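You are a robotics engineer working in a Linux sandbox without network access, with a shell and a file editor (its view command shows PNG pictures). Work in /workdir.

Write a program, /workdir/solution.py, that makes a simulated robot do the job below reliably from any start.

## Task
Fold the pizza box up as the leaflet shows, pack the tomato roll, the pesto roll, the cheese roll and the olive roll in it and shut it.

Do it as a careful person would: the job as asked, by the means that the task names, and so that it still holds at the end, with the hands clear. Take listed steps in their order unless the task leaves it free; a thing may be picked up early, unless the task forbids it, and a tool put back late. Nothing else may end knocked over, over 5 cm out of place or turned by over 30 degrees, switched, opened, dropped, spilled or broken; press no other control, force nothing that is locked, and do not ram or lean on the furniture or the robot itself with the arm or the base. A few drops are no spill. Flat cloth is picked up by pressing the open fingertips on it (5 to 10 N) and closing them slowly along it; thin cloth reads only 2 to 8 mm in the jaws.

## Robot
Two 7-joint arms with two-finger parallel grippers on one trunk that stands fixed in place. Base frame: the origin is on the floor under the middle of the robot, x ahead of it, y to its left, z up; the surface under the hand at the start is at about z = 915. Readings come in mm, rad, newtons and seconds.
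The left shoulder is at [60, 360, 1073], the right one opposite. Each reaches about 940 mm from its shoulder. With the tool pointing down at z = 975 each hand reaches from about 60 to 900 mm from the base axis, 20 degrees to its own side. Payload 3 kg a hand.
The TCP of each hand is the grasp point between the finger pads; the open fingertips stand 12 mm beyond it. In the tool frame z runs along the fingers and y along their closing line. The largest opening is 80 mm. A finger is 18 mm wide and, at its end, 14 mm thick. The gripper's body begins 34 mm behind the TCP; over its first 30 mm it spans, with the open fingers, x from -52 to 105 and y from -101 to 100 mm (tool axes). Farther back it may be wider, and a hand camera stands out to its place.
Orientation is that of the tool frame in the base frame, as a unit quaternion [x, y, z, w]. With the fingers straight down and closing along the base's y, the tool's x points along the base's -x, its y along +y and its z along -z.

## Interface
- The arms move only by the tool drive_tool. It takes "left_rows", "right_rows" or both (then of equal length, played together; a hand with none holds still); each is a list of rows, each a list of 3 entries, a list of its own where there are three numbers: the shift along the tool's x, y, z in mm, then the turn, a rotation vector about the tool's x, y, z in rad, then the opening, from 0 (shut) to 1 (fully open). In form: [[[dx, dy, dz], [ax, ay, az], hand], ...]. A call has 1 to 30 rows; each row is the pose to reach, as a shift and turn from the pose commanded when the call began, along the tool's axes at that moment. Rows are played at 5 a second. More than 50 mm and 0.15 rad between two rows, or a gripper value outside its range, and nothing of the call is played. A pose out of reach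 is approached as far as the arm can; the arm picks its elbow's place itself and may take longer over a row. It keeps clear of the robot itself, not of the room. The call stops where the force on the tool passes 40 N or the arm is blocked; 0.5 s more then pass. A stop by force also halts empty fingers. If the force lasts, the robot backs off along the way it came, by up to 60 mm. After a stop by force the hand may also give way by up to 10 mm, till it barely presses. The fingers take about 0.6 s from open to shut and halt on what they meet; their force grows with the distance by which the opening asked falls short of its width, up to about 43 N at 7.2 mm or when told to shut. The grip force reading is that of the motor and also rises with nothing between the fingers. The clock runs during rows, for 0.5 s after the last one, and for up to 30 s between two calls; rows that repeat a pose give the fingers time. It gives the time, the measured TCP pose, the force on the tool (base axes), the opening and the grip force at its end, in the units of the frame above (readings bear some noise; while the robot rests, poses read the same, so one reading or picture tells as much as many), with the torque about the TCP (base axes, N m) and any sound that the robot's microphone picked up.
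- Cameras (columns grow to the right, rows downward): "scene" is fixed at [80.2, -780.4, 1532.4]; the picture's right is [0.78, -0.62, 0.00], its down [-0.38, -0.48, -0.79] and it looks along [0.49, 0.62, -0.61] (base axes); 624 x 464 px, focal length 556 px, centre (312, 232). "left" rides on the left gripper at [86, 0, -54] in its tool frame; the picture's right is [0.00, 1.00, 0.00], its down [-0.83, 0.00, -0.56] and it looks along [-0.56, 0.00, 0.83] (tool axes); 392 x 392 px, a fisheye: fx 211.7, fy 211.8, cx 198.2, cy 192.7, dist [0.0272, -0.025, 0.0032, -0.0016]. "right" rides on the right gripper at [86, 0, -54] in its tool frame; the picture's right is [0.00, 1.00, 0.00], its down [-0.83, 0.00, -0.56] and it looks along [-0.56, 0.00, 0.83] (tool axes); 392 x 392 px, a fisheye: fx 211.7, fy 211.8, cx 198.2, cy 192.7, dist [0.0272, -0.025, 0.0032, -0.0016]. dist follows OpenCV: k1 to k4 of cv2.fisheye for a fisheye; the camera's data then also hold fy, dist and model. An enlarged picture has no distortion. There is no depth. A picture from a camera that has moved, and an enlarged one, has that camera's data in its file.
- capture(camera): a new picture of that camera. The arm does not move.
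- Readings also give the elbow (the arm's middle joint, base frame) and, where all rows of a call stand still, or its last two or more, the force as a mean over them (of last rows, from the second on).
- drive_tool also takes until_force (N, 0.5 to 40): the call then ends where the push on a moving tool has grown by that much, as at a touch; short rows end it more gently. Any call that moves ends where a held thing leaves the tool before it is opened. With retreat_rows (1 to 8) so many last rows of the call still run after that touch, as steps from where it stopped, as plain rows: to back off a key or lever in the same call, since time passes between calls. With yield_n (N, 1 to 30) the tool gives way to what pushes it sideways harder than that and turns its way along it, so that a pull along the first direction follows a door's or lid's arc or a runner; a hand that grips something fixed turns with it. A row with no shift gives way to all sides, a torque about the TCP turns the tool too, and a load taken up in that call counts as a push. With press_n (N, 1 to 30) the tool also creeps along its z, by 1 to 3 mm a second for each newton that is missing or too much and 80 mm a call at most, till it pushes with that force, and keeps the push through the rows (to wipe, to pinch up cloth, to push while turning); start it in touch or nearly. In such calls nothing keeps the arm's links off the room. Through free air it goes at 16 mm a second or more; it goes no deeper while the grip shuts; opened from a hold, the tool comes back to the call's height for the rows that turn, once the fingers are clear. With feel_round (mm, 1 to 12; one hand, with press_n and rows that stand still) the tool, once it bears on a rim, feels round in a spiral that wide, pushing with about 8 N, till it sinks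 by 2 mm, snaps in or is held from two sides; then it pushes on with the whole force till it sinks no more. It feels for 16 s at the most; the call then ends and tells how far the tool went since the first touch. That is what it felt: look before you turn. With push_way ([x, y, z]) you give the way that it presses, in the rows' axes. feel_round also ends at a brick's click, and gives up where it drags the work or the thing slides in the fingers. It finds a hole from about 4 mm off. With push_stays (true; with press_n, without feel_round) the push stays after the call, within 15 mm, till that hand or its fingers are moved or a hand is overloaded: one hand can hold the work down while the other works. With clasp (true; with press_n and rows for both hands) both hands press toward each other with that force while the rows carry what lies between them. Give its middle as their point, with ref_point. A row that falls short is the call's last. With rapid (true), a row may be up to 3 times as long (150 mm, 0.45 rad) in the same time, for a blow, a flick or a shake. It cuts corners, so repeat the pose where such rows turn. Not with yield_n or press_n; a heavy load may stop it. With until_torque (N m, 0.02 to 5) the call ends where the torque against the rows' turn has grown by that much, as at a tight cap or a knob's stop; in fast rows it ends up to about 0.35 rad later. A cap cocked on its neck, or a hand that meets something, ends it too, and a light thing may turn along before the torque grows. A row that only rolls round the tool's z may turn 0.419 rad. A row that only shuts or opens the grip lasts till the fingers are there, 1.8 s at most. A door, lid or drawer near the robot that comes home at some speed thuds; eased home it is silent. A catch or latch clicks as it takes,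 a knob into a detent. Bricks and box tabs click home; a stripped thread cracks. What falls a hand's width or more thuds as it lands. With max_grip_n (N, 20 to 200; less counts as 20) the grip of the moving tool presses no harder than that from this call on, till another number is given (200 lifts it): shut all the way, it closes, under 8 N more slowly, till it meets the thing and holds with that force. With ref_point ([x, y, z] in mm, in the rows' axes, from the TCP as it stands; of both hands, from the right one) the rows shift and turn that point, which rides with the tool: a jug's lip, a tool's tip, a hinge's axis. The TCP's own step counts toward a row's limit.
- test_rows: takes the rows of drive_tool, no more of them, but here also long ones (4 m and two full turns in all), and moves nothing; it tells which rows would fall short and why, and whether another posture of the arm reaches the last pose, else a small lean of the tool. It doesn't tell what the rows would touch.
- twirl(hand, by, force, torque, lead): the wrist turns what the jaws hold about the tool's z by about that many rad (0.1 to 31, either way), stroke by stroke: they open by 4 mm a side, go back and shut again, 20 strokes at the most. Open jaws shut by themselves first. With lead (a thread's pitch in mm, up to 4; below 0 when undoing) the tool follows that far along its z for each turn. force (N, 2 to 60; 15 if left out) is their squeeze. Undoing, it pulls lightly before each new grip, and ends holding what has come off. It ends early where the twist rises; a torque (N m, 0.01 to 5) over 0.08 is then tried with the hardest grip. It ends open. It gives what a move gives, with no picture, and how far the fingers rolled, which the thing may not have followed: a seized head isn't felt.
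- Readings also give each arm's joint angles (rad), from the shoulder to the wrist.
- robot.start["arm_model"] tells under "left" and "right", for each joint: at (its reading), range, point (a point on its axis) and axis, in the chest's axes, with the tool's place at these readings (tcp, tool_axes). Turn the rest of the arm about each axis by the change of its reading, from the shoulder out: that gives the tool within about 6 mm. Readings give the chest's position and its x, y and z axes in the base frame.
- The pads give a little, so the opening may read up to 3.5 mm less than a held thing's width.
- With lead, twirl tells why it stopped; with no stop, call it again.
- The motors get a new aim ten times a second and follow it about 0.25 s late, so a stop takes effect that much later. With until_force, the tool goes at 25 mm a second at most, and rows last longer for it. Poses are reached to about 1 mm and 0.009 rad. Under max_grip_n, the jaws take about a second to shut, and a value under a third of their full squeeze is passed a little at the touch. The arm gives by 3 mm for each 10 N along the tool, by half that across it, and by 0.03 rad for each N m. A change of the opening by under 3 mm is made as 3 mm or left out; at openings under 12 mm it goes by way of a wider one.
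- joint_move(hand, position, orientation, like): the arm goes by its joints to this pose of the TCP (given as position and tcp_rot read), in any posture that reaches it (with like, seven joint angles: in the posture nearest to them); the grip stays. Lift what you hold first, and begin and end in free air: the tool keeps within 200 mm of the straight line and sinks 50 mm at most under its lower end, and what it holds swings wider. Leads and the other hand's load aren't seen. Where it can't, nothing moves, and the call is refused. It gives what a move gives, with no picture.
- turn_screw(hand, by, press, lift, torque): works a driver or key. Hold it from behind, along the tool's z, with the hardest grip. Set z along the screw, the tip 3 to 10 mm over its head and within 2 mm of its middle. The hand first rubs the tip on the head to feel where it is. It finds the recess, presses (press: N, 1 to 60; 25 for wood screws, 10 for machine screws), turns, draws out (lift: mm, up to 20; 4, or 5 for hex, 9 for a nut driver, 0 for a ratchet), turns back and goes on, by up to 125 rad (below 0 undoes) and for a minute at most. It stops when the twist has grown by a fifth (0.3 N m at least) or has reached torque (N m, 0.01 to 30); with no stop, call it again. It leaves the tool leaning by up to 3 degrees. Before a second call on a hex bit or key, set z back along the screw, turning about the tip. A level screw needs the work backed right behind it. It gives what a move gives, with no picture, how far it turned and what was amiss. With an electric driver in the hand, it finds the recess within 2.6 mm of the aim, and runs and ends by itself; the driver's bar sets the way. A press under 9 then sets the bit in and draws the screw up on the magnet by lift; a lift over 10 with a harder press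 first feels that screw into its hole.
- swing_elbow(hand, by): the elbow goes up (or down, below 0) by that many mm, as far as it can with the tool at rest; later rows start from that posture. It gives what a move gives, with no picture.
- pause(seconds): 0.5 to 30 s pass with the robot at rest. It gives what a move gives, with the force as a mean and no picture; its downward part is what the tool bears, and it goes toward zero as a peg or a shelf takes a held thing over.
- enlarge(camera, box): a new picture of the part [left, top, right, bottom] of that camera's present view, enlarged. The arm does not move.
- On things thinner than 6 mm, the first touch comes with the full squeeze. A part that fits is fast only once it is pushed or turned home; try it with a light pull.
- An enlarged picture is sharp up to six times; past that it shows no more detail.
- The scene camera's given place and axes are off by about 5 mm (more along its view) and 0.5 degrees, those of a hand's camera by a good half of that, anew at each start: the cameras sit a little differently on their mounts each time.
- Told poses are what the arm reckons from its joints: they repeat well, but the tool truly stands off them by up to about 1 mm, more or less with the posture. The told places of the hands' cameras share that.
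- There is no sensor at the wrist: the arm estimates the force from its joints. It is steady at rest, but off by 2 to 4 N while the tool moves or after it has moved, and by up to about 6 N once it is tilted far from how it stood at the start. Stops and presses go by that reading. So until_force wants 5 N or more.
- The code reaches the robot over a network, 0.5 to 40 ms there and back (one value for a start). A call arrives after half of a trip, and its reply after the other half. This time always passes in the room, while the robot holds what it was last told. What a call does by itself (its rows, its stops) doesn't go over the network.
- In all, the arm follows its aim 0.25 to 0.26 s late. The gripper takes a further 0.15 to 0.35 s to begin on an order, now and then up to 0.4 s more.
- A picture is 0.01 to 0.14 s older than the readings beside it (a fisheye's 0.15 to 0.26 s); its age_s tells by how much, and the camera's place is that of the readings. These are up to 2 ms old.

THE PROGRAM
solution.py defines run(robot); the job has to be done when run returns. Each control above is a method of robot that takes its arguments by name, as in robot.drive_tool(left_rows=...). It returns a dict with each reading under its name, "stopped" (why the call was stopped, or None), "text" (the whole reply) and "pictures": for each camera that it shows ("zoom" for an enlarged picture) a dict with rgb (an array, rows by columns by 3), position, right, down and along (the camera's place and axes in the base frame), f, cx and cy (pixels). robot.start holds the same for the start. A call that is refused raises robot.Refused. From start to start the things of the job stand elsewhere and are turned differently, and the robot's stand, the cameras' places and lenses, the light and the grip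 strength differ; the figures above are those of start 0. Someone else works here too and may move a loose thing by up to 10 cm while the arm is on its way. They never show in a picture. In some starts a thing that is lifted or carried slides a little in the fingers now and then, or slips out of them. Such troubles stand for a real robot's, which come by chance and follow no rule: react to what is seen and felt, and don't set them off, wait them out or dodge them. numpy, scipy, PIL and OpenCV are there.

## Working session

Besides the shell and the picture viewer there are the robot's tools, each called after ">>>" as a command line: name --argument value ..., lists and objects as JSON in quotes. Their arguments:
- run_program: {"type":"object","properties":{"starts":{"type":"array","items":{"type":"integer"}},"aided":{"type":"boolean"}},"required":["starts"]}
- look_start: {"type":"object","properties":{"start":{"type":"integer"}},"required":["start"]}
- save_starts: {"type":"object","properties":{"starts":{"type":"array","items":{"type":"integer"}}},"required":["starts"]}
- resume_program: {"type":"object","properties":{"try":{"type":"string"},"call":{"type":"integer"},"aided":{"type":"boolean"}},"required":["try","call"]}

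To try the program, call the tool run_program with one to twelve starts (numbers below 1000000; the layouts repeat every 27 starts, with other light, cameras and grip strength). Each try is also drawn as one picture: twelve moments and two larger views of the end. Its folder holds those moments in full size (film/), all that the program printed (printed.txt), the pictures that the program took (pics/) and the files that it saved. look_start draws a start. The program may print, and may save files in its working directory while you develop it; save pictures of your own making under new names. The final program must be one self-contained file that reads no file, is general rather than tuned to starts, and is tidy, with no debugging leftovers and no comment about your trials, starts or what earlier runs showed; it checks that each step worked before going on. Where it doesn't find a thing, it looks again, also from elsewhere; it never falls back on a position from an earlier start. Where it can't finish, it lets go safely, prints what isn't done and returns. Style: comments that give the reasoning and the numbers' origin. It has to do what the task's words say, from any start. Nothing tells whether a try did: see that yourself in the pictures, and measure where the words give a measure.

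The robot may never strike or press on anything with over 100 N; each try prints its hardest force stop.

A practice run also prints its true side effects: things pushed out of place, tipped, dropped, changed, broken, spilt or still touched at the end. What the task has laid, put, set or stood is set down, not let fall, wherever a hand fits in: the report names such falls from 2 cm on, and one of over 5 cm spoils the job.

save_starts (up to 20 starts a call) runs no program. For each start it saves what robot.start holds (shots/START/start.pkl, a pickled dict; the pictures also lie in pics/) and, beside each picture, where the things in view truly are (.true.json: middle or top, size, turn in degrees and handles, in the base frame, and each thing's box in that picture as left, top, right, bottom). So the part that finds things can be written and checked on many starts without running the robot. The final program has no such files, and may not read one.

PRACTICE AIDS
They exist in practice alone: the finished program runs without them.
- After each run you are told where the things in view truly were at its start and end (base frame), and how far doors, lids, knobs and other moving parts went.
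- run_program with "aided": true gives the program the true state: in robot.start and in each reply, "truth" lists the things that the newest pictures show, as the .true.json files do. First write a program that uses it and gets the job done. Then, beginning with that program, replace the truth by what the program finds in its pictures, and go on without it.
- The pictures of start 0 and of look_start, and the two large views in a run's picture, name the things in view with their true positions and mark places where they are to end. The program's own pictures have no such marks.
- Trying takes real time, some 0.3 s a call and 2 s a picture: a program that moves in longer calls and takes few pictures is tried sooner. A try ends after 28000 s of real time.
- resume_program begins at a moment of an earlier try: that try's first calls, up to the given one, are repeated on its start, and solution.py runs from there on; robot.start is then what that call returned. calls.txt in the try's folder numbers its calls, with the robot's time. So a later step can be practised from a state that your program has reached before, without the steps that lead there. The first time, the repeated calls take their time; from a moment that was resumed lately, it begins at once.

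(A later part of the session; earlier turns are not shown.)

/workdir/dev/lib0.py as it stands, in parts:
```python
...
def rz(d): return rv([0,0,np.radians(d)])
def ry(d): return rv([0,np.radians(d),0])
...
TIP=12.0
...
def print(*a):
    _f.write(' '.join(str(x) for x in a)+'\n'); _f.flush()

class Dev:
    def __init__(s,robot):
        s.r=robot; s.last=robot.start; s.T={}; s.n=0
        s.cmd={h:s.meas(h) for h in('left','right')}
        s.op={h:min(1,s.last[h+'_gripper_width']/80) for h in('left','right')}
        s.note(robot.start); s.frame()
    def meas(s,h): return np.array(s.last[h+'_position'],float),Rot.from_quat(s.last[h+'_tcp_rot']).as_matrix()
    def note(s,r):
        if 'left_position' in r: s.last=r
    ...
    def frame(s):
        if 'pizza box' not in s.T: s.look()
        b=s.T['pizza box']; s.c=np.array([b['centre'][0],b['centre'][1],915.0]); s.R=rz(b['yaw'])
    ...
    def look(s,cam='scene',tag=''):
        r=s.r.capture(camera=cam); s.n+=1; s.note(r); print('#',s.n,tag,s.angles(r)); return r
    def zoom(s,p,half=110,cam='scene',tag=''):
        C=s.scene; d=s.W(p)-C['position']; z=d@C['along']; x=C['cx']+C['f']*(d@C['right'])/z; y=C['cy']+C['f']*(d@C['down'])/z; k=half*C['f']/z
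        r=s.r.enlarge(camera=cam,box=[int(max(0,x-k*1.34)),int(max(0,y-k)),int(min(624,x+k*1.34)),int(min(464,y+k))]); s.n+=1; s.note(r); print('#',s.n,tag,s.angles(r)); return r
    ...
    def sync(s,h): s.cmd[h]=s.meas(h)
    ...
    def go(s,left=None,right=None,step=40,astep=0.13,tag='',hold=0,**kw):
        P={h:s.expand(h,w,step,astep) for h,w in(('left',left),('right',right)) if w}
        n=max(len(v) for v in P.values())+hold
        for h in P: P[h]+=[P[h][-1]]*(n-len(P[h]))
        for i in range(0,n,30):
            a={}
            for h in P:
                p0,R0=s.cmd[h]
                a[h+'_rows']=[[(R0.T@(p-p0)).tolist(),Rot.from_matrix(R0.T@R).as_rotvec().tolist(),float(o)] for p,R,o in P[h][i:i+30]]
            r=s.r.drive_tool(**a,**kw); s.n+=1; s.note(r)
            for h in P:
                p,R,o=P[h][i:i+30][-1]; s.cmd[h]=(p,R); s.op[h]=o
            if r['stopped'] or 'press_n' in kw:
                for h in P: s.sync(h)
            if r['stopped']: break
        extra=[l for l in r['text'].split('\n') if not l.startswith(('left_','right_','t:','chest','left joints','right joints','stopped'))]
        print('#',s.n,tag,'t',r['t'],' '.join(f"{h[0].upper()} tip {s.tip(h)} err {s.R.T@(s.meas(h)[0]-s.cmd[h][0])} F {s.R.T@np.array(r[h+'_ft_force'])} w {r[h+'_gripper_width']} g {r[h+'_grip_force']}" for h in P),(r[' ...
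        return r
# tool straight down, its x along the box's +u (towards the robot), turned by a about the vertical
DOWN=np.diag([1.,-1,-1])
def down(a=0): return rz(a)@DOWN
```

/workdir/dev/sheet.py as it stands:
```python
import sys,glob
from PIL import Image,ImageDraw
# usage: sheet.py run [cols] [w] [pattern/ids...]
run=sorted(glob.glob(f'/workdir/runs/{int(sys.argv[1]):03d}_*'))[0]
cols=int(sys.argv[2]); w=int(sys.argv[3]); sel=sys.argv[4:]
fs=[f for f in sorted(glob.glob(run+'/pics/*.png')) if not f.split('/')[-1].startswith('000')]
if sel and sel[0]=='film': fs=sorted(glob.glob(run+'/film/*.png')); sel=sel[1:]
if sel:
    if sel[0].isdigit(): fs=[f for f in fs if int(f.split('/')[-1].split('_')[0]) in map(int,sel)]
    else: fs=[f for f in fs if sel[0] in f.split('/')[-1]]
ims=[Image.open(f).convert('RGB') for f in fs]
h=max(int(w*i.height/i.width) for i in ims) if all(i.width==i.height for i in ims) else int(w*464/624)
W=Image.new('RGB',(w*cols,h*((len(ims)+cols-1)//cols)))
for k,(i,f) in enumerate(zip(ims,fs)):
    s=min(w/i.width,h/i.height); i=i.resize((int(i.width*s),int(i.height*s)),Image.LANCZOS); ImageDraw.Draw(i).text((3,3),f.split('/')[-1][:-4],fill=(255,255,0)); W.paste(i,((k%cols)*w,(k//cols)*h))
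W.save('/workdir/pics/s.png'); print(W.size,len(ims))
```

View /workdir/pics/leaf.png

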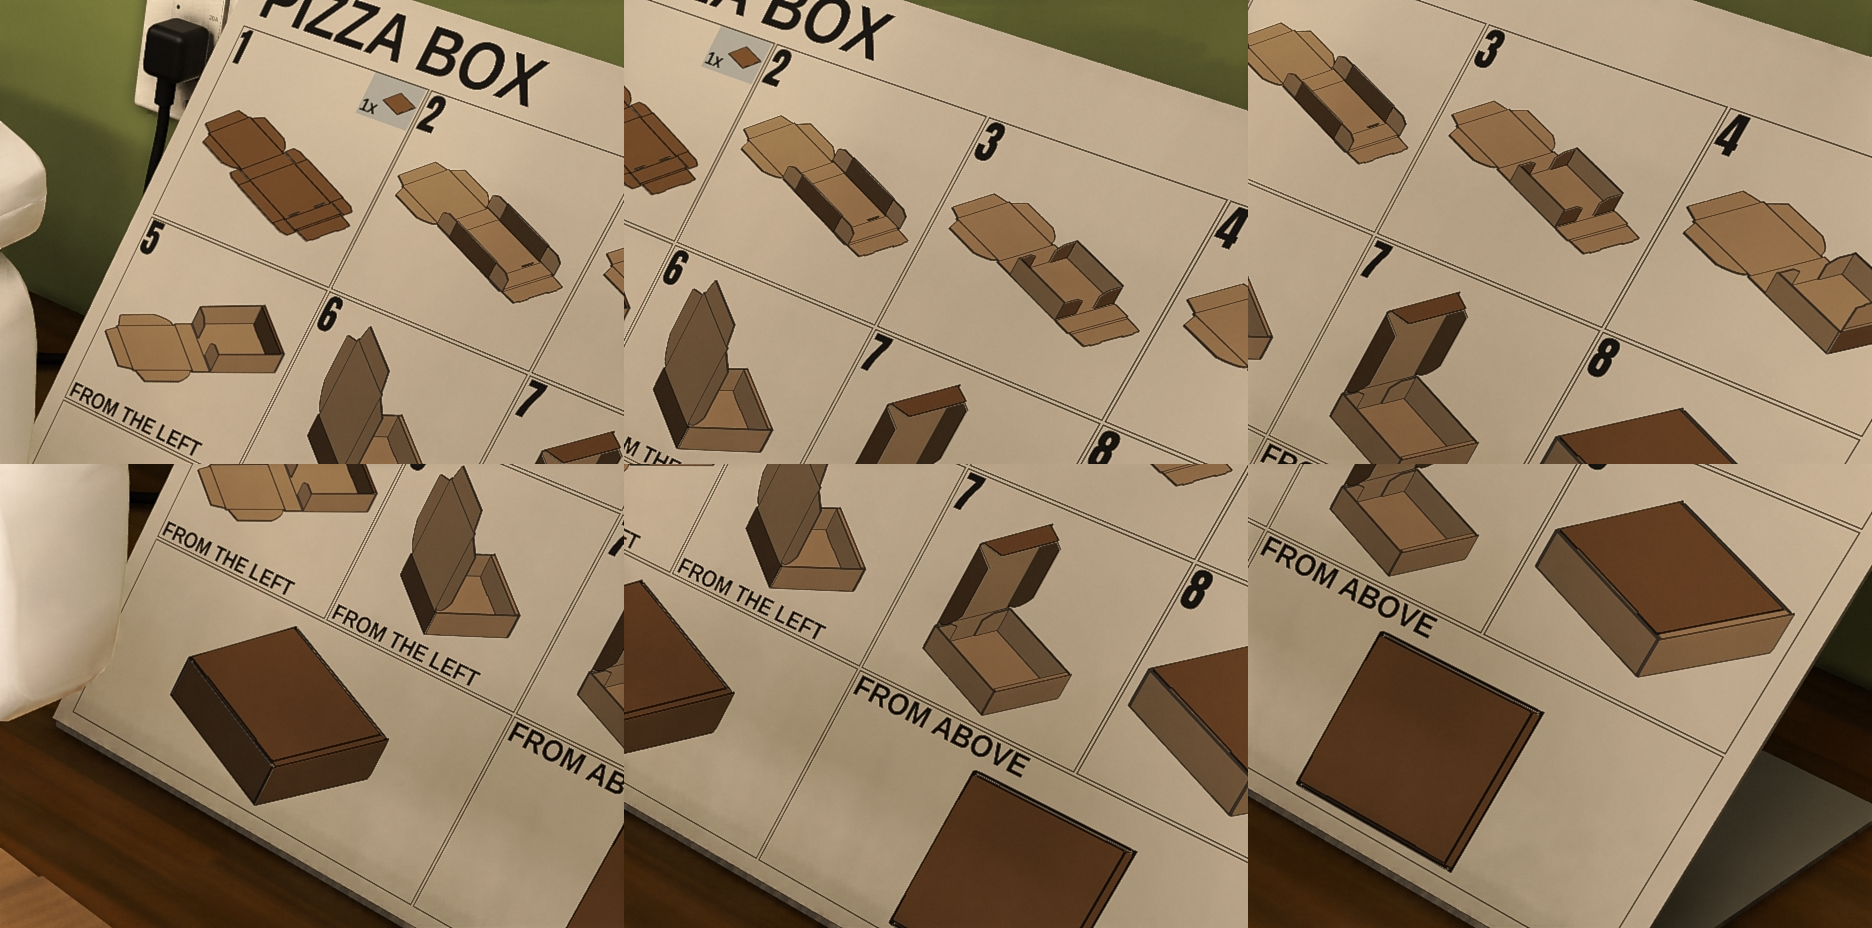

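View /workdir/pics/starts.png

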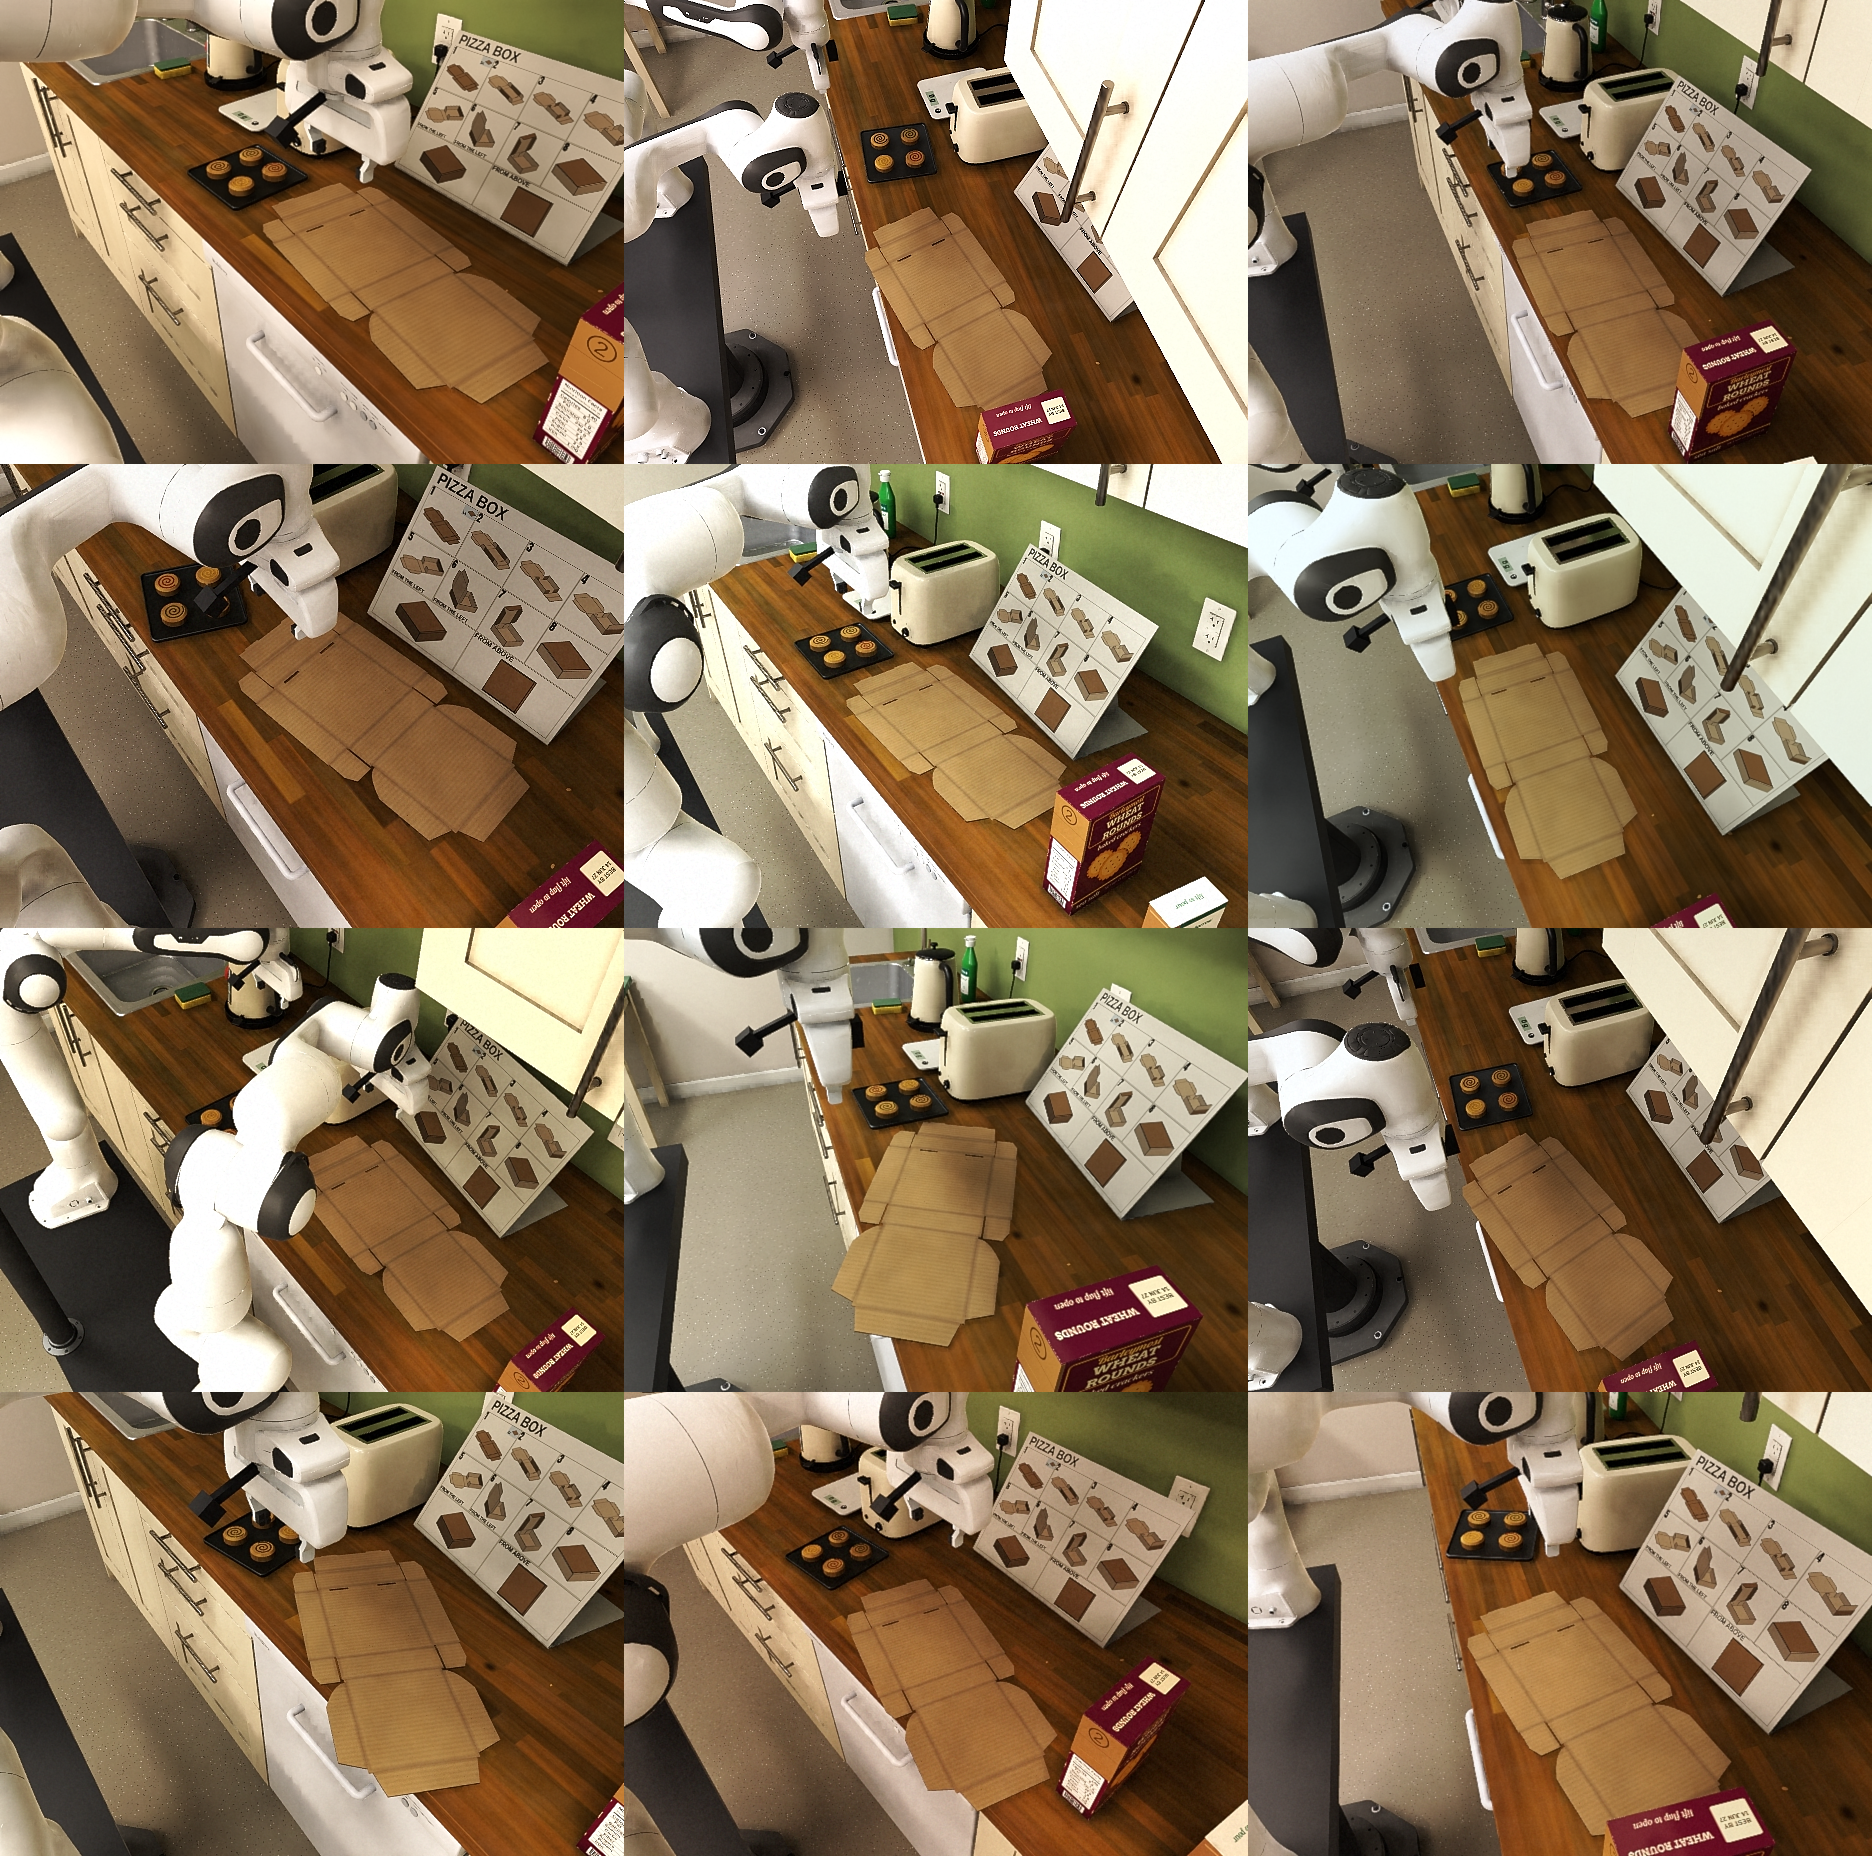

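```bash
cd /workdir; cat > dev/e12.py <<'E'
def wall(N,th,op,v=20,bite=25,a=-90,hgt=48.5):
    w=np.array([np.sin(np.radians(th)),np.cos(np.radians(th))]); p=np.array(N)+(hgt-bite)*w
    return ([p[0],v,p[1]],ry(th)@down(a),op)
def run(robot):
    d=Dev(robot); d.scene=robot.start['pictures']['scene']
    D=down(0)
    d.go(right=[([-155,45,100],D,1),([-155,45,8],D)])
    d.go(right=[([-155,45,0.5],D)],step=3)
    d.go(right=[([-143,45,0.5],D)],step=4)
    d.c=np.array([435+76.5,-220,915.]); d.R=rz(180)
    d.go(right=[([-143,45,0.5],D)],step=8,tag='drag')
    d.go(right=[([-150,45,60],D),([-100,45,260],D),([-60,420,330],D)])
    d.look(); d.frame(); ue=76.5
    d.go(left=[([200,-150,200],ry(45)@down(-90),.35),wall([86.5+50,1.5],90,.35)],tag='pre')
    d.go(left=[wall([86.5,1.5],90,.35)],step=15)
    d.go(left=[wall([86.5,1.5],90,0)],hold=3,tag='grip')
    d.zoom([50,50,60],230)
    F=np.array([ue-22,1.5]); way=[]
    for ph in np.arange(10,80.1,10):
        f=np.radians(ph); uN=86.5+(F[0]+221.5*np.cos(np.radians(80))-86.5)*ph/80
        way.append(wall([uN,1.5+221.5*np.sin(f)],90-ph-15*ph/80,0))
    d.go(left=way,step=20,astep=.1,tag='stand')
    d.zoom([50,50,100],230)
    def buck(b,ph,bias):
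        B=np.radians(b); L=np.sqrt(173**2+48.5**2+2*173*48.5*np.cos(B)); g=np.degrees(np.arcsin(48.5*np.sin(B)/L))
        return wall(F+L*np.array([np.cos(np.radians(ph)),np.sin(np.radians(ph))]),90-(ph+g)-bias,0)
    d.go(left=[buck(b,80,15) for b in(10,20,25,30,35,40)],tag='b40',hold=1)
    d.zoom([50,50,100],230)
    d.go(left=[buck(b,80+(b-40)*8/55,15*(95-b)/55) for b in np.arange(45,95.1,5)],tag='b95',hold=1)
    d.zoom([50,50,100],230)
    d.go(left=[buck(60,88,0),wall([60,225],0,0),wall([40,185],45,0)],tag='up',step=15)
    d.zoom([50,50,100],230)
    d.go(left=[wall([20,90],45,0),wall([0,1.5],30,0)],tag='down',step=15)
    d.zoom([0,50,50],230)
    d.go(left=[wall([0,1.5],t,0) for t in np.arange(25,-25.1,-5)],tag='fold',hold=2)
    d.zoom([0,50,50],230)
    d.go(left=[wall([0,1.5],t,0) for t in np.arange(-20,.1,5)],tag='back')
    d.go(left=[wall([0,1.5],0,.3)],hold=3)
    d.go(left=[wall([0,100],0,.3)])
    d.zoom([0,50,50],230)
E
cat dev/lib0.py dev/e12.py > solution.py
```

```text
(no output)
```

>>> run_program --starts '[0]' --aided true

```text
start 0: the program ran to its end; ended at 40 s after 26 calls; force stops 0; side effects: none; picture: runs/014_start0/film.png
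truly, at the start (base frame, mm): pizza box middle [628.0, -220.0, 916.0], turned 174.0 degrees; tomato roll middle [637.0, 67.0, 929.0], turned -88.0 degrees; pizza box inside top [627.0, -221.0, 918.0], turned 174.0 degrees; pesto roll middle [634.0, 151.0, 929.0], turned -18.0 degrees; cheese roll middle [553.0, 64.0, 929.0], turned 52.0 degrees; olive roll middle [550.0, 147.0, 929.0], turned 122.0 degrees; pizza box right back ear middle [505.0, -322.0, 916.0], turned to 0.0 degrees (shut 90.0, open 0.0); pizza box right side middle [518.0, -207.0, 916.0], turned to 0.0 degrees (shut 90.0, open 0.0); pizza box back wall middle [615.0, -335.0, 916.0], turned to -0.0 degrees (shut 90.0, open 0.0); pizza box right lid wing middle [502.0, -437.0, 916.0], turned to 0.0 degrees (shut 90.0, open 0.0); pizza box lid middle [603.0, -444.0, 916.0], turned to 0.0 degrees (shut 90.0, open 0.0); pizza box right front ear middle [531.0, -91.0, 916.0], turned to -0.0 degrees (shut 90.0, open 0.0); pizza box left back ear middle [725.0, -346.0, 916.0], turned to 0.0 degrees (shut 90.0, open 0.0); pizza box front wall middle [640.0, -104.0, 916.0], turned to -0.0 degrees (shut 90.0, open 0.0); pizza box left side middle [738.0, -232.0, 916.0], turned to 0.0 degrees (shut 90.0, open 0.0); kitchen scale tare button middle [726.0, 277.0, 934.0], slid to -0.0 (shut 0.0, open 2.0)
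truly, at the end (base frame, mm): pizza box middle [511.0, -219.0, 917.0], turned 180.0 degrees; tomato roll middle [637.0, 67.0, 929.0], turned -88.0 degrees; pizza box inside top [511.0, -221.0, 918.0], turned 180.0 degrees; pesto roll middle [634.0, 151.0, 929.0], turned -18.0 degrees; cheese roll middle [553.0, 64.0, 929.0], turned 52.0 degrees; olive roll middle [550.0, 147.0, 929.0], turned 122.0 degrees; cracker box flap middle [608.0, -660.0, 1125.0], turned to -0.0 degrees (shut 0.0, open 190.0); pizza box right side middle [400.0, -219.0, 916.0], turned to 0.0 degrees (shut 90.0, open 0.0); pizza box right front ear middle [400.0, -101.0, 917.0], turned to 0.0 degrees (shut 90.0, open 0.0); pizza box front wall middle [511.0, -103.0, 917.0], turned to 0.0 degrees (shut 90.0, open 0.0); pizza box wall top middle [511.0, -76.0, 917.0], turned to -0.0 degrees (shut 90.0, open 0.0); pizza box inner wall middle [511.0, -49.0, 917.0], turned to -0.0 degrees (shut 90.0, open 0.0); cracker box middle [608.0, -665.0, 1020.0], turned 180.0 degrees; sugar box flap middle [573.0, -835.0, 1085.0], turned to -0.0 degrees (shut 0.0, open 190.0); pizza box right back ear middle [400.0, -334.0, 917.0], turned to 0.0 degrees (shut 90.0, open 0.0); pizza box back wall middle [510.0, -335.0, 917.0], turned to -0.0 degrees (shut 90.0, open 0.0)
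truly, parts that move: pizza box right back ear turns from 90 (shut) to 0 (open) degrees: 0 at the start, 0 to 0 on the way, 0 at the end; pizza box right side turns from 90 (shut) to 0 (open) degrees: 0 at the start, 0 to 0 on the way, 0 at the end; pizza box back wall turns from 90 (shut) to 0 (open) degrees: -0 at the start, -0 to -0 on the way, -0 at the end; pizza box right lid wing turns from 90 (shut) to 0 (open) degrees: 0 at the start, 0 to 0 on the way, 0 at the end; pizza box lid turns from 90 (shut) to 0 (open) degrees: 0 at the start, 0 to 0 on the way, 0 at the end; pizza box right front ear turns from 90 (shut) to 0 (open) degrees: -0 at the start, -0 to -0 on the way, 0 at the end; pizza box left back ear turns from 90 (shut) to 0 (open) degrees: 0 at the start, 0 to 0.1 on the way, 0.1 at the end; pizza box front wall turns from 90 (shut) to 0 (open) degrees: -0 at the start, -0 to -0 on the way, 0 at the end
```

```bash
cd /workdir; cut -c1-420 runs/014_start0/log.txt; python3 dev/sheet.py 14 4 380 film
```

```text
# 1  t 2.9 R tip [-155.2   45.1    7.7] err [-0.3  0.1 -0.3] F [-0.9  0.6 -0.1] w 80.0 g 0.1  
# 2  t 4.0 R tip [-154.6   45.2    0.6] err [0.3 0.2 0.1] F [0.3 0.9 1.1] w 80.0 g 0.0  
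# 3  t 5.2 R tip [-143.3   45.1    0.5] err [-0.3  0.2  0. ] F [-0.8  0.2 -0.1] w 80.0 g 0.1  
# 4 drag t 8.5 R tip [-142.3   45.3    0.8] err [0.7 0.3 0.3] F [-1.6  0.2  0. ] w 80.0 g 0.1  
# 5  t 12.6 R tip [-60.2 420.2 329.6] err [-0.2  0.2 -0.4] F [-0.5  0.5 -0.5] w 80.0 g 0.0  
# 6   | box [511.0, -219.0, 917.0] 180.0 tilt 0
# 7 pre t 17.1 L tip [175.6 -46.5  78.7] err [ 15.  -66.5  80.8] F [1.1 2.8 0.5] w 28.2 g 0.1  ['left hand out of reach, approached as far as the arm can: row 19 (row 19: the arm would meet the other arm; short by 28.0 mm and 0.087 rad)']
# 8  t 18.4 L tip [127.9 -45.9  63.6] err [ 17.3 -65.9  65.8] F [2.  2.2 0.8] w 28.2 g 0.0  
# 9 grip t 20.1 L tip [127.6 -46.1  63.6] err [ 17.  -66.1  65.8] F [1.8 2.7 0.5] w 0.0 g 30.9  
# 10   | box [511.0, -219.0, 917.0] 180.0 tilt 0
# 11 stand t 25.5 L tip [ 40.5 -47.6 284.4] err [-53.  -67.6  40.9] F [-1.5  0.6 -0.1] w 0.0 g 30.5  ['left hand out of reach, approached as far as the arm can: row 24 (row 24: the arm is stretched; short by 6.0 mm and 0.087 rad)']
# 12   | box [511.0, -219.0, 917.0] 180.0 tilt 0
# 13 b40 t 26.4 L tip [ 42.  -47.5 282.1] err [-44.9 -67.5  48.2] F [-0.9  0.5  1.7] w 0.0 g 31.4  ['left hand out of reach, approached as far as the arm can: row 2 (row 2: the arm is stretched; short by 4.0 mm and 0.052 rad)']
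# 14   | box [511.0, -219.0, 917.0] 180.0 tilt 0
# 15 b95 t 27.8 L tip [ 34.5 -49.  273.8] err [-21.5 -69.   73.8] F [-0.3 -0.8  1.6] w 0.0 g 31.3  ['left hand out of reach, approached as far as the arm can: row 4 (row 4: the arm is stretched; short by 5.0 mm and 0.0 rad)']
# 16   | box [511.0, -219.0, 917.0] 180.0 tilt 0
# 17 up t 29.2 L tip [ 36.  -50.4 292.7] err [-32.3 -70.5  94.2] F [-1.1 -0.6 -0.4] w 0.0 g 30.9  ['left hand out of reach, approached as far as the arm can: row 2 (row 2: the arm is stretched; short by 8.0 mm and 0.017 rad)']
# 18   | box [511.0, -219.0, 917.0] 180.0 tilt 0
# 19 down t 32.5 L tip [171.7 -49.7 165.7] err [147.9 -69.7 143.8] F [-3.3 -0.4 -0.6] w 0.0 g 30.6  
# 20   | box [511.0, -219.0, 917.0] 180.0 tilt 0
# 21 fold t 35.6 L tip [159.5 -49.9 146.6] err [162.5 -70.  113.8] F [-2.2  1.4 -0.9] w 0.0 g 30.6  
# 22   | box [511.0, -219.0, 917.0] 180.0 tilt 0
# 23 back t 37.1 L tip [162.  -49.8 156.1] err [151.6 -69.8 125. ] F [-3.  -0.7 -0.8] w 0.0 g 30.9  
# 24  t 38.9 L tip [162.4 -49.4 156.3] err [152.  -69.4 125.2] F [-2.2 -0.8 -0.7] w 24.0 g 0.0  
# 25  t 40.3 L tip [ 87.9 -50.6 198.9] err [ 77.4 -70.7  69.3] F [-2.3 -0.4 -1.7] w 24.0 g 0.0  ['left hand out of reach, approached as far as the arm can: row 3 (row 3: the arm is stretched; short by 12.0 mm and 0.0 rad)']
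# 26   | box [511.0, -219.0, 917.0] 180.0 tilt 0
(1520, 846) 12
```

View /workdir/pics/s.png

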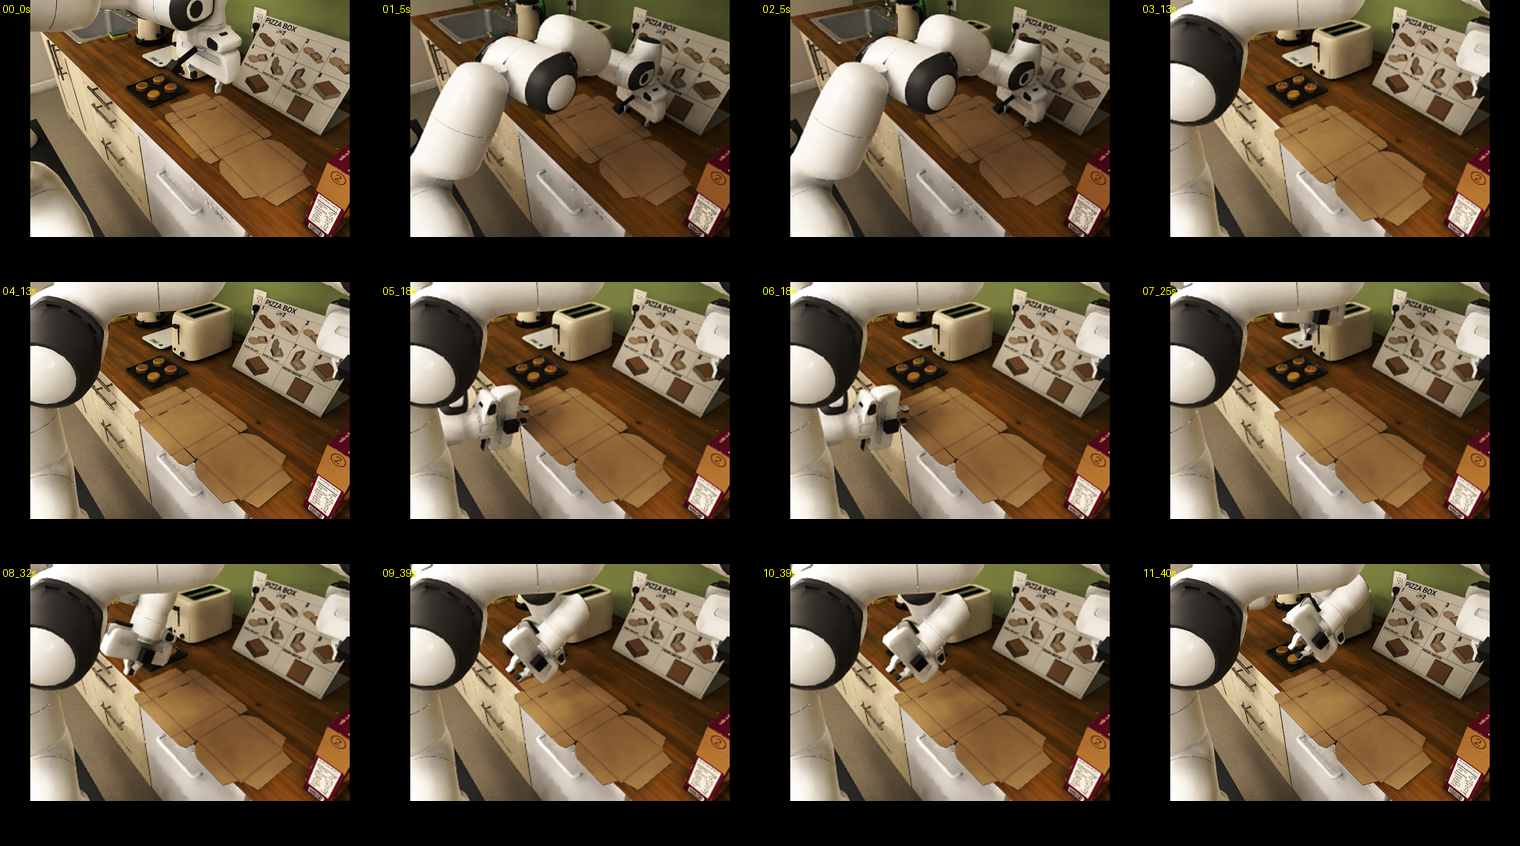

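```bash
cd /workdir; cat > dev/e13.py <<'E'
def test(d,h,poses):
    p0,R0=d.meas(h)
    rows=[[(R0.T@(p-TIP*R[:,2]-p0)).tolist(),Rot.from_matrix(R0.T@R).as_rotvec().tolist(),0.5] for p,R in poses]
    return d.r.test_rows(**{h+'_rows':rows})
def run(robot):
    d=Dev(robot); d.c=np.array([0,0,915.]); d.R=rz(180)
    first=True
    for h,a,lp,rp in(('left',-90,([-400,-50,250],down(-45)),([-300,680,330],down(0))),('right',90,([-400,-500,330],down(0)),([-400,250,250],down(45)))):
        d.go(left=[lp+(1,)],right=[rp+(1,)])
        for th in(30,45,60,90):
            print(h,'lean',th,'cols y -300,-220,-140,-60')
            for xe in(285,350,420,490,570):
                s=''
                for y in(-300,-220,-140,-60):
                    R=d.R@ry(th)@down(a); p=np.array([xe-30,y,925.])
                    r=test(d,h,[(p+[0,0,150],R),(p,R)])
                    t=r['text']
                    if first: print(r.keys(),t); first=False
                    s+=' | '+t.replace('\n',' ')[:400]
                print(xe,s)
E
cat dev/lib0.py dev/e13.py > solution.py
```

```text
(no output)
```

>>> run_program --starts '[1]' --aided true

```text
start 1: the program ran to its end; ended at 9 s after 162 calls; force stops 0; side effects: none; picture: runs/015_start1/film.png
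truly, at the start (base frame, mm): pizza box middle [725.0, -241.0, 916.0], turned -167.0 degrees; tomato roll middle [766.0, 122.0, 929.0], turned -95.0 degrees; pizza box inside top [725.0, -242.0, 918.0], turned -167.0 degrees; pesto roll middle [774.0, 206.0, 929.0], turned -25.0 degrees; cheese roll middle [682.0, 130.0, 929.0], turned 45.0 degrees; olive roll middle [690.0, 213.0, 929.0], turned 115.0 degrees; pizza box right front ear middle [591.0, -152.0, 916.0], turned to -0.0 degrees (shut 90.0, open 0.0); pizza box right side middle [617.0, -266.0, 916.0], turned to 0.0 degrees (shut 90.0, open 0.0); small baking tin middle [728.0, 168.0, 920.0], turned -95.0 degrees; pizza box front wall middle [699.0, -128.0, 916.0], turned to -0.0 degrees (shut 90.0, open 0.0); pizza box wall top middle [692.0, -101.0, 916.0], turned to -0.0 degrees (shut 90.0, open 0.0); pizza box inner wall middle [686.0, -75.0, 916.0], turned to 0.0 degrees (shut 90.0, open 0.0); pizza box right back ear middle [644.0, -378.0, 916.0], turned to 0.0 degrees (shut 90.0, open 0.0); toaster browning dial middle [877.0, 110.0, 953.0], turned to 100.0 degrees (shut 0.0, open 250.0); pizza box left front ear middle [806.0, -101.0, 916.0], turned to -0.0 degrees (shut 90.0, open 0.0); pizza box back wall middle [751.0, -353.0, 916.0], turned to -0.0 degrees (shut 90.0, open 0.0)
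truly, at the end (base frame, mm): pizza box middle [725.0, -241.0, 916.0], turned -167.0 degrees; tomato roll middle [766.0, 122.0, 929.0], turned -95.0 degrees; pizza box inside top [725.0, -242.0, 918.0], turned -167.0 degrees; pesto roll middle [774.0, 206.0, 929.0], turned -25.0 degrees; cheese roll middle [682.0, 130.0, 929.0], turned 45.0 degrees; olive roll middle [690.0, 213.0, 929.0], turned 115.0 degrees; pizza box right front ear middle [591.0, -152.0, 916.0], turned to -0.0 degrees (shut 90.0, open 0.0); pizza box right side middle [617.0, -266.0, 916.0], turned to 0.0 degrees (shut 90.0, open 0.0); pizza box right back ear middle [644.0, -378.0, 916.0], turned to 0.0 degrees (shut 90.0, open 0.0); pizza box front wall middle [699.0, -128.0, 916.0], turned to -0.0 degrees (shut 90.0, open 0.0); pizza box wall top middle [692.0, -101.0, 916.0], turned to -0.0 degrees (shut 90.0, open 0.0); pizza box inner wall middle [686.0, -75.0, 916.0], turned to 0.0 degrees (shut 90.0, open 0.0); pizza box right lid wing middle [679.0, -487.0, 916.0], turned to 0.0 degrees (shut 90.0, open 0.0); pizza box back wall middle [751.0, -353.0, 916.0], turned to -0.0 degrees (shut 90.0, open 0.0)
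truly, parts that move: pizza box right front ear turns from 90 (shut) to 0 (open) degrees: -0 at the start, -0 to -0 on the way, -0 at the end; pizza box right side turns from 90 (shut) to 0 (open) degrees: 0 at the start, 0 to 0 on the way, 0 at the end; pizza box front wall turns from 90 (shut) to 0 (open) degrees: -0 at the start, -0 to -0 on the way, -0 at the end; pizza box wall top turns from 90 (shut) to 0 (open) degrees: -0 at the start, -0 to -0 on the way, -0 at the end; pizza box inner wall turns from 90 (shut) to 0 (open) degrees: 0 at the start, 0 to 0 on the way, 0 at the end; pizza box right back ear turns from 90 (shut) to 0 (open) degrees: 0 at the start, 0 to 0 on the way, 0 at the end; toaster browning dial turns from 0 (shut) to 250 (open) degrees: 100 at the start, 100 to 100 on the way, 100 at the end; pizza box left front ear turns from 90 (shut) to 0 (open) degrees: -0 at the start, -0 to -0 on the way, -0 at the end
```

```bash
cd /workdir; f=runs/015_start1/log.txt; head -5 $f | cut -c1-700; python3 - <<'E'
import re
for l in open('runs/015_start1/log.txt'):
    if l[0] in '#d': continue
    if '|' not in l: print(l.strip()[:100]); continue
    P=l.split(' | '); o=[]
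    for t in P[1:]:
        m=re.findall(r'row (\d): ([^;]*); short by ([\d.]+) mm and ([\d.]+)',t)
        o.append(' '.join(f"{a}:{b.replace('the arm would meet','meet').replace('the arm is ','').replace(' is at its end','')[:18]}({c[:-2]},{d[:4]})" for a,b,c,d in m)+('*' if 'nother posture' in t else '') or 'ok')
    print(P[0],' | '.join(o))
E
```

```text
# 1  t 4.1 L tip [-399.6  -50.   250.4] err [ 0.4 -0.   0.4] F [-0.7 -0.2 -0.6] w 80.1 g 0.0 R tip [-300.5  679.3  330.3] err [-0.5 -0.7  0.3] F [-0.3  0.1  1.4] w 80.1 g 0.0  
left lean 30 cols y -300,-220,-140,-60
dict_keys(['stopped', 'text', 'left hand would fall short', 'truth', 'pictures']) left hand would fall short: row 1, 2 (row 1: the arm would meet the other arm; short by 17.0 mm and 0.035 rad; no clear posture reaches the last pose from here; it does with the tool turned by [-0.157, 0.192, -0.087] rad about the base axes)
285  | left hand would fall short: row 1, 2 (row 1: the arm would meet the other arm; short by 17.0 mm and 0.035 rad; no clear posture reaches the last pose from here; it does with the tool turned by [-0.157, 0.192, -0.087] rad about the base axes) | left hand would fall short: row 2 (row 2: the arm would meet the other arm; short by 13.0 mm and 0.0 rad; no clear posture reaches the last pose from here; it does with the tool turned by [0.0, 0.262, 0.0] rad about the base axes) | every row is in reach | every row is in reach
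350  | every row is in reach | every row is in reach | every row is in reach | every row is in reach
left lean 30 cols y -300,-220,-140,-60
285  1:meet the other arm(17,0.03) | 2:meet the other arm(13,0.0) | ok | ok
350  ok | ok | ok | ok
420  ok | ok | ok | ok
490  ok | ok | ok | ok
570  ok | ok | ok | ok
left lean 45 cols y -300,-220,-140,-60
285  1:meet the other arm(55,0.15) | 1:meet the other arm(4,0.01) | ok | ok
350  2:meet the other arm(56,0.0) | 2:meet the other arm(28,0.0) | ok | ok
420  ok | ok | ok | ok
490  ok | ok | ok | ok
570  ok | ok | ok | ok
left lean 60 cols y -300,-220,-140,-60
285  1:meet the other arm(73,0.22) | 1:meet the other arm(9,0.03) | ok | ok
350  2:meet the other arm(150,0.0) | 2:meet the other arm(125,0.0) | ok | ok
420  2:meet the other arm(70,0.0)* | ok | ok | ok
490  ok | ok | ok | ok
570  ok | ok | ok | ok
left lean 90 cols y -300,-220,-140,-60
285  1:meet the other arm(109,0.47) | 1:meet the other arm(66,0.33)* | ok | ok
350  1:meet the other arm(90,0.40) | 1:meet the other arm(54,0.29)* | ok | ok
420  1:meet the other arm(66,0.29) | 1:meet the other arm(27,0.15)* | ok | ok
490  ok | ok | ok | ok
570  ok | ok | ok | ok
right lean 30 cols y -300,-220,-140,-60
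285  1:joint 2, 4 at its (28,0.14) | 2:joint 2, 4 at its (142,0.0)* | 2:meet the robot's b(70,0.0)* | ok
350  1:joint 2, 4 at its (5,0.03)* | 2:joint 4 at its end(115,0.0)* | ok | ok
420  2:joint 2, 4 at its (76,0.0)* | ok | ok | ok
490  ok | ok | ok | ok
570  ok | ok | ok | ok
right lean 45 cols y -300,-220,-140,-60
285  1:joint 4 at its end(65,0.38) | 1:joint 4 at its end(28,0.17) | 2:meet the robot's b(116,0.0)* | ok
350  1:joint 4 at its end(29,0.22) | 1:joint 4 at its end(13,0.10) | 2:meet the robot's b(86,0.0)* | ok
420  1:joint 4 at its end(9,0.08)* | 2:meet the robot's b(122,0.0)* | ok | ok
490  ok | ok | ok | ok
570  ok | ok | ok | ok
right lean 60 cols y -300,-220,-140,-60
285  1:joint 2, 4 at its (69,0.47) | 1:joint 2, 4 at its (48,0.33) | 1:meet the robot's b(12,0.07)* | ok
350  1:joint 2, 4 at its (45,0.40) | 1:joint 4 at its end(31,0.29) | 1:joint 4 at its end(4,0.03)* | ok
420  1:joint 4 at its end(26,0.29) | 1:joint 4 at its end(12,0.15)* | ok | ok
490  ok | ok | ok | ok
570  ok | ok | ok | ok
right lean 90 cols y -300,-220,-140,-60
285  1:joint 2, 4 at its (95,0.83) | 1:joint 2, 4 at its (80,0.73)* | 1:meet the robot's b(69,0.55)* | ok
350  1:joint 4 at its end(68,0.80) | 1:joint 4 at its end(58,0.71)* | 1:joint 4 at its end(48,0.47)* | ok
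420  1:joint 4 at its end(48,0.71) | 1:joint 4 at its end(36,0.57) | ok | ok
490  2:joint 4, 7 at its (113,0.0)* | ok | ok | ok
570  1:joint 5 at its end(4,0.03)* | ok | ok | ok
```

```bash
cd /workdir; python3 - <<'E'
s=open('dev/lib0.py').read()
s=s.replace("""            if r['stopped'] or 'press_n' in kw:
                for h in P: s.sync(h)
            if r['stopped']: break""","""            short='out of reach' in r['text']
            if r['stopped'] or 'press_n' in kw or short:
                for h in P: s.sync(h)
            if r['stopped'] or short: break""")
s=s.replace("""(r['stopped'] or '')[:90],extra or '')
        return r""","""(r['stopped'] or '')[:90],extra or '')
        if short: s.look(); raise Quit
        return r""")
s=s.replace("class Dev:","class Quit(Exception): pass\ndef run(robot):\n    try: main(robot)\n    except Quit: pass\nclass Dev:")
s=s.replace("t {r['t']}","t")
open('dev/lib0.py','w').write(s)
e=open('dev/e12.py').read()
e=e.replace("def run(robot)","def main(robot)").replace("v=20,bite","v=-65,bite").replace("435+76.5,-220","435+76.5,-195")
e=e.replace("([-100,45,260],D),([-60,420,330],D)","([-100,45,260],D),([100,480,330],D)")
open('dev/e12.py','w').write(e)
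E
cat dev/lib0.py dev/e12.py > solution.py
```

```text
(no output)
```

>>> run_program --starts '[0]' --aided true

```text
start 0: the program ran to its end; ended at 45 s after 26 calls; force stops 0; side effects: none; picture: runs/016_start0/film.png
truly, at the start (base frame, mm): pizza box middle [628.0, -220.0, 916.0], turned 174.0 degrees; tomato roll middle [637.0, 67.0, 929.0], turned -88.0 degrees; pizza box inside top [627.0, -221.0, 918.0], turned 174.0 degrees; pesto roll middle [634.0, 151.0, 929.0], turned -18.0 degrees; cheese roll middle [553.0, 64.0, 929.0], turned 52.0 degrees; olive roll middle [550.0, 147.0, 929.0], turned 122.0 degrees; pizza box right back ear middle [505.0, -322.0, 916.0], turned to 0.0 degrees (shut 90.0, open 0.0); pizza box right side middle [518.0, -207.0, 916.0], turned to 0.0 degrees (shut 90.0, open 0.0); pizza box back wall middle [615.0, -335.0, 916.0], turned to -0.0 degrees (shut 90.0, open 0.0); pizza box right lid wing middle [502.0, -437.0, 916.0], turned to 0.0 degrees (shut 90.0, open 0.0); pizza box lid middle [603.0, -444.0, 916.0], turned to 0.0 degrees (shut 90.0, open 0.0); pizza box right front ear middle [531.0, -91.0, 916.0], turned to -0.0 degrees (shut 90.0, open 0.0); pizza box left back ear middle [725.0, -346.0, 916.0], turned to 0.0 degrees (shut 90.0, open 0.0); pizza box front wall middle [640.0, -104.0, 916.0], turned to -0.0 degrees (shut 90.0, open 0.0); pizza box left side middle [738.0, -232.0, 916.0], turned to 0.0 degrees (shut 90.0, open 0.0); kitchen scale tare button middle [726.0, 277.0, 934.0], slid to -0.0 (shut 0.0, open 2.0)
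truly, at the end (base frame, mm): pizza box middle [608.0, -208.0, 916.0], turned 178.0 degrees; tomato roll middle [637.0, 67.0, 929.0], turned -88.0 degrees; pizza box inside top [608.0, -210.0, 918.0], turned 178.0 degrees; pesto roll middle [634.0, 151.0, 929.0], turned -18.0 degrees; cheese roll middle [553.0, 64.0, 929.0], turned 52.0 degrees; olive roll middle [550.0, 147.0, 929.0], turned 122.0 degrees; pizza box right front ear middle [512.0, -87.0, 937.0], turned to 0.0 degrees (shut 90.0, open 0.0); pizza box right side middle [508.0, -205.0, 937.0], turned to 58.0 degrees (shut 90.0, open 0.0); pizza box front wall middle [612.0, -92.0, 917.0], turned to 0.3 degrees (shut 90.0, open 0.0); pizza box wall top middle [613.0, -65.0, 917.0], turned to -0.0 degrees (shut 90.0, open 0.0); pizza box inner wall middle [613.0, -38.0, 917.0], turned to -0.0 degrees (shut 90.0, open 0.0); pizza box right back ear middle [505.0, -320.0, 937.0], turned to 0.0 degrees (shut 90.0, open 0.0); cracker box flap middle [608.0, -660.0, 1125.0], turned to -0.0 degrees (shut 0.0, open 190.0); pizza box left front ear middle [715.0, -94.0, 933.0], turned to 0.0 degrees (shut 90.0, open 0.0); pizza box left side middle [711.0, -211.0, 934.0], turned to 44.9 degrees (shut 90.0, open 0.0); pizza box back wall middle [604.0, -324.0, 916.0], turned to -0.0 degrees (shut 90.0, open 0.0)
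truly, parts that move: pizza box right back ear turns from 90 (shut) to 0 (open) degrees: 0 at the start, 0 to 0 on the way, 0 at the end; pizza box right side turns from 90 (shut) to 0 (open) degrees: 0 at the start, -1.8 to 114.4 on the way, 58 at the end; pizza box back wall turns from 90 (shut) to 0 (open) degrees: -0 at the start, -1.7 to -0 on the way, -0 at the end; pizza box right lid wing turns from 90 (shut) to 0 (open) degrees: 0 at the start, 0 to 0 on the way, 0 at the end; pizza box lid turns from 90 (shut) to 0 (open) degrees: 0 at the start, 0 to 0 on the way, 0 at the end; pizza box right front ear turns from 90 (shut) to 0 (open) degrees: -0 at the start, -0 to -0 on the way, 0 at the end; pizza box left back ear turns from 90 (shut) to 0 (open) degrees: 0 at the start, 0 to 0.1 on the way, 0.1 at the end; pizza box front wall turns from 90 (shut) to 0 (open) degrees: -0 at the start, -0 to 0.5 on the way, 0.3 at the end
```

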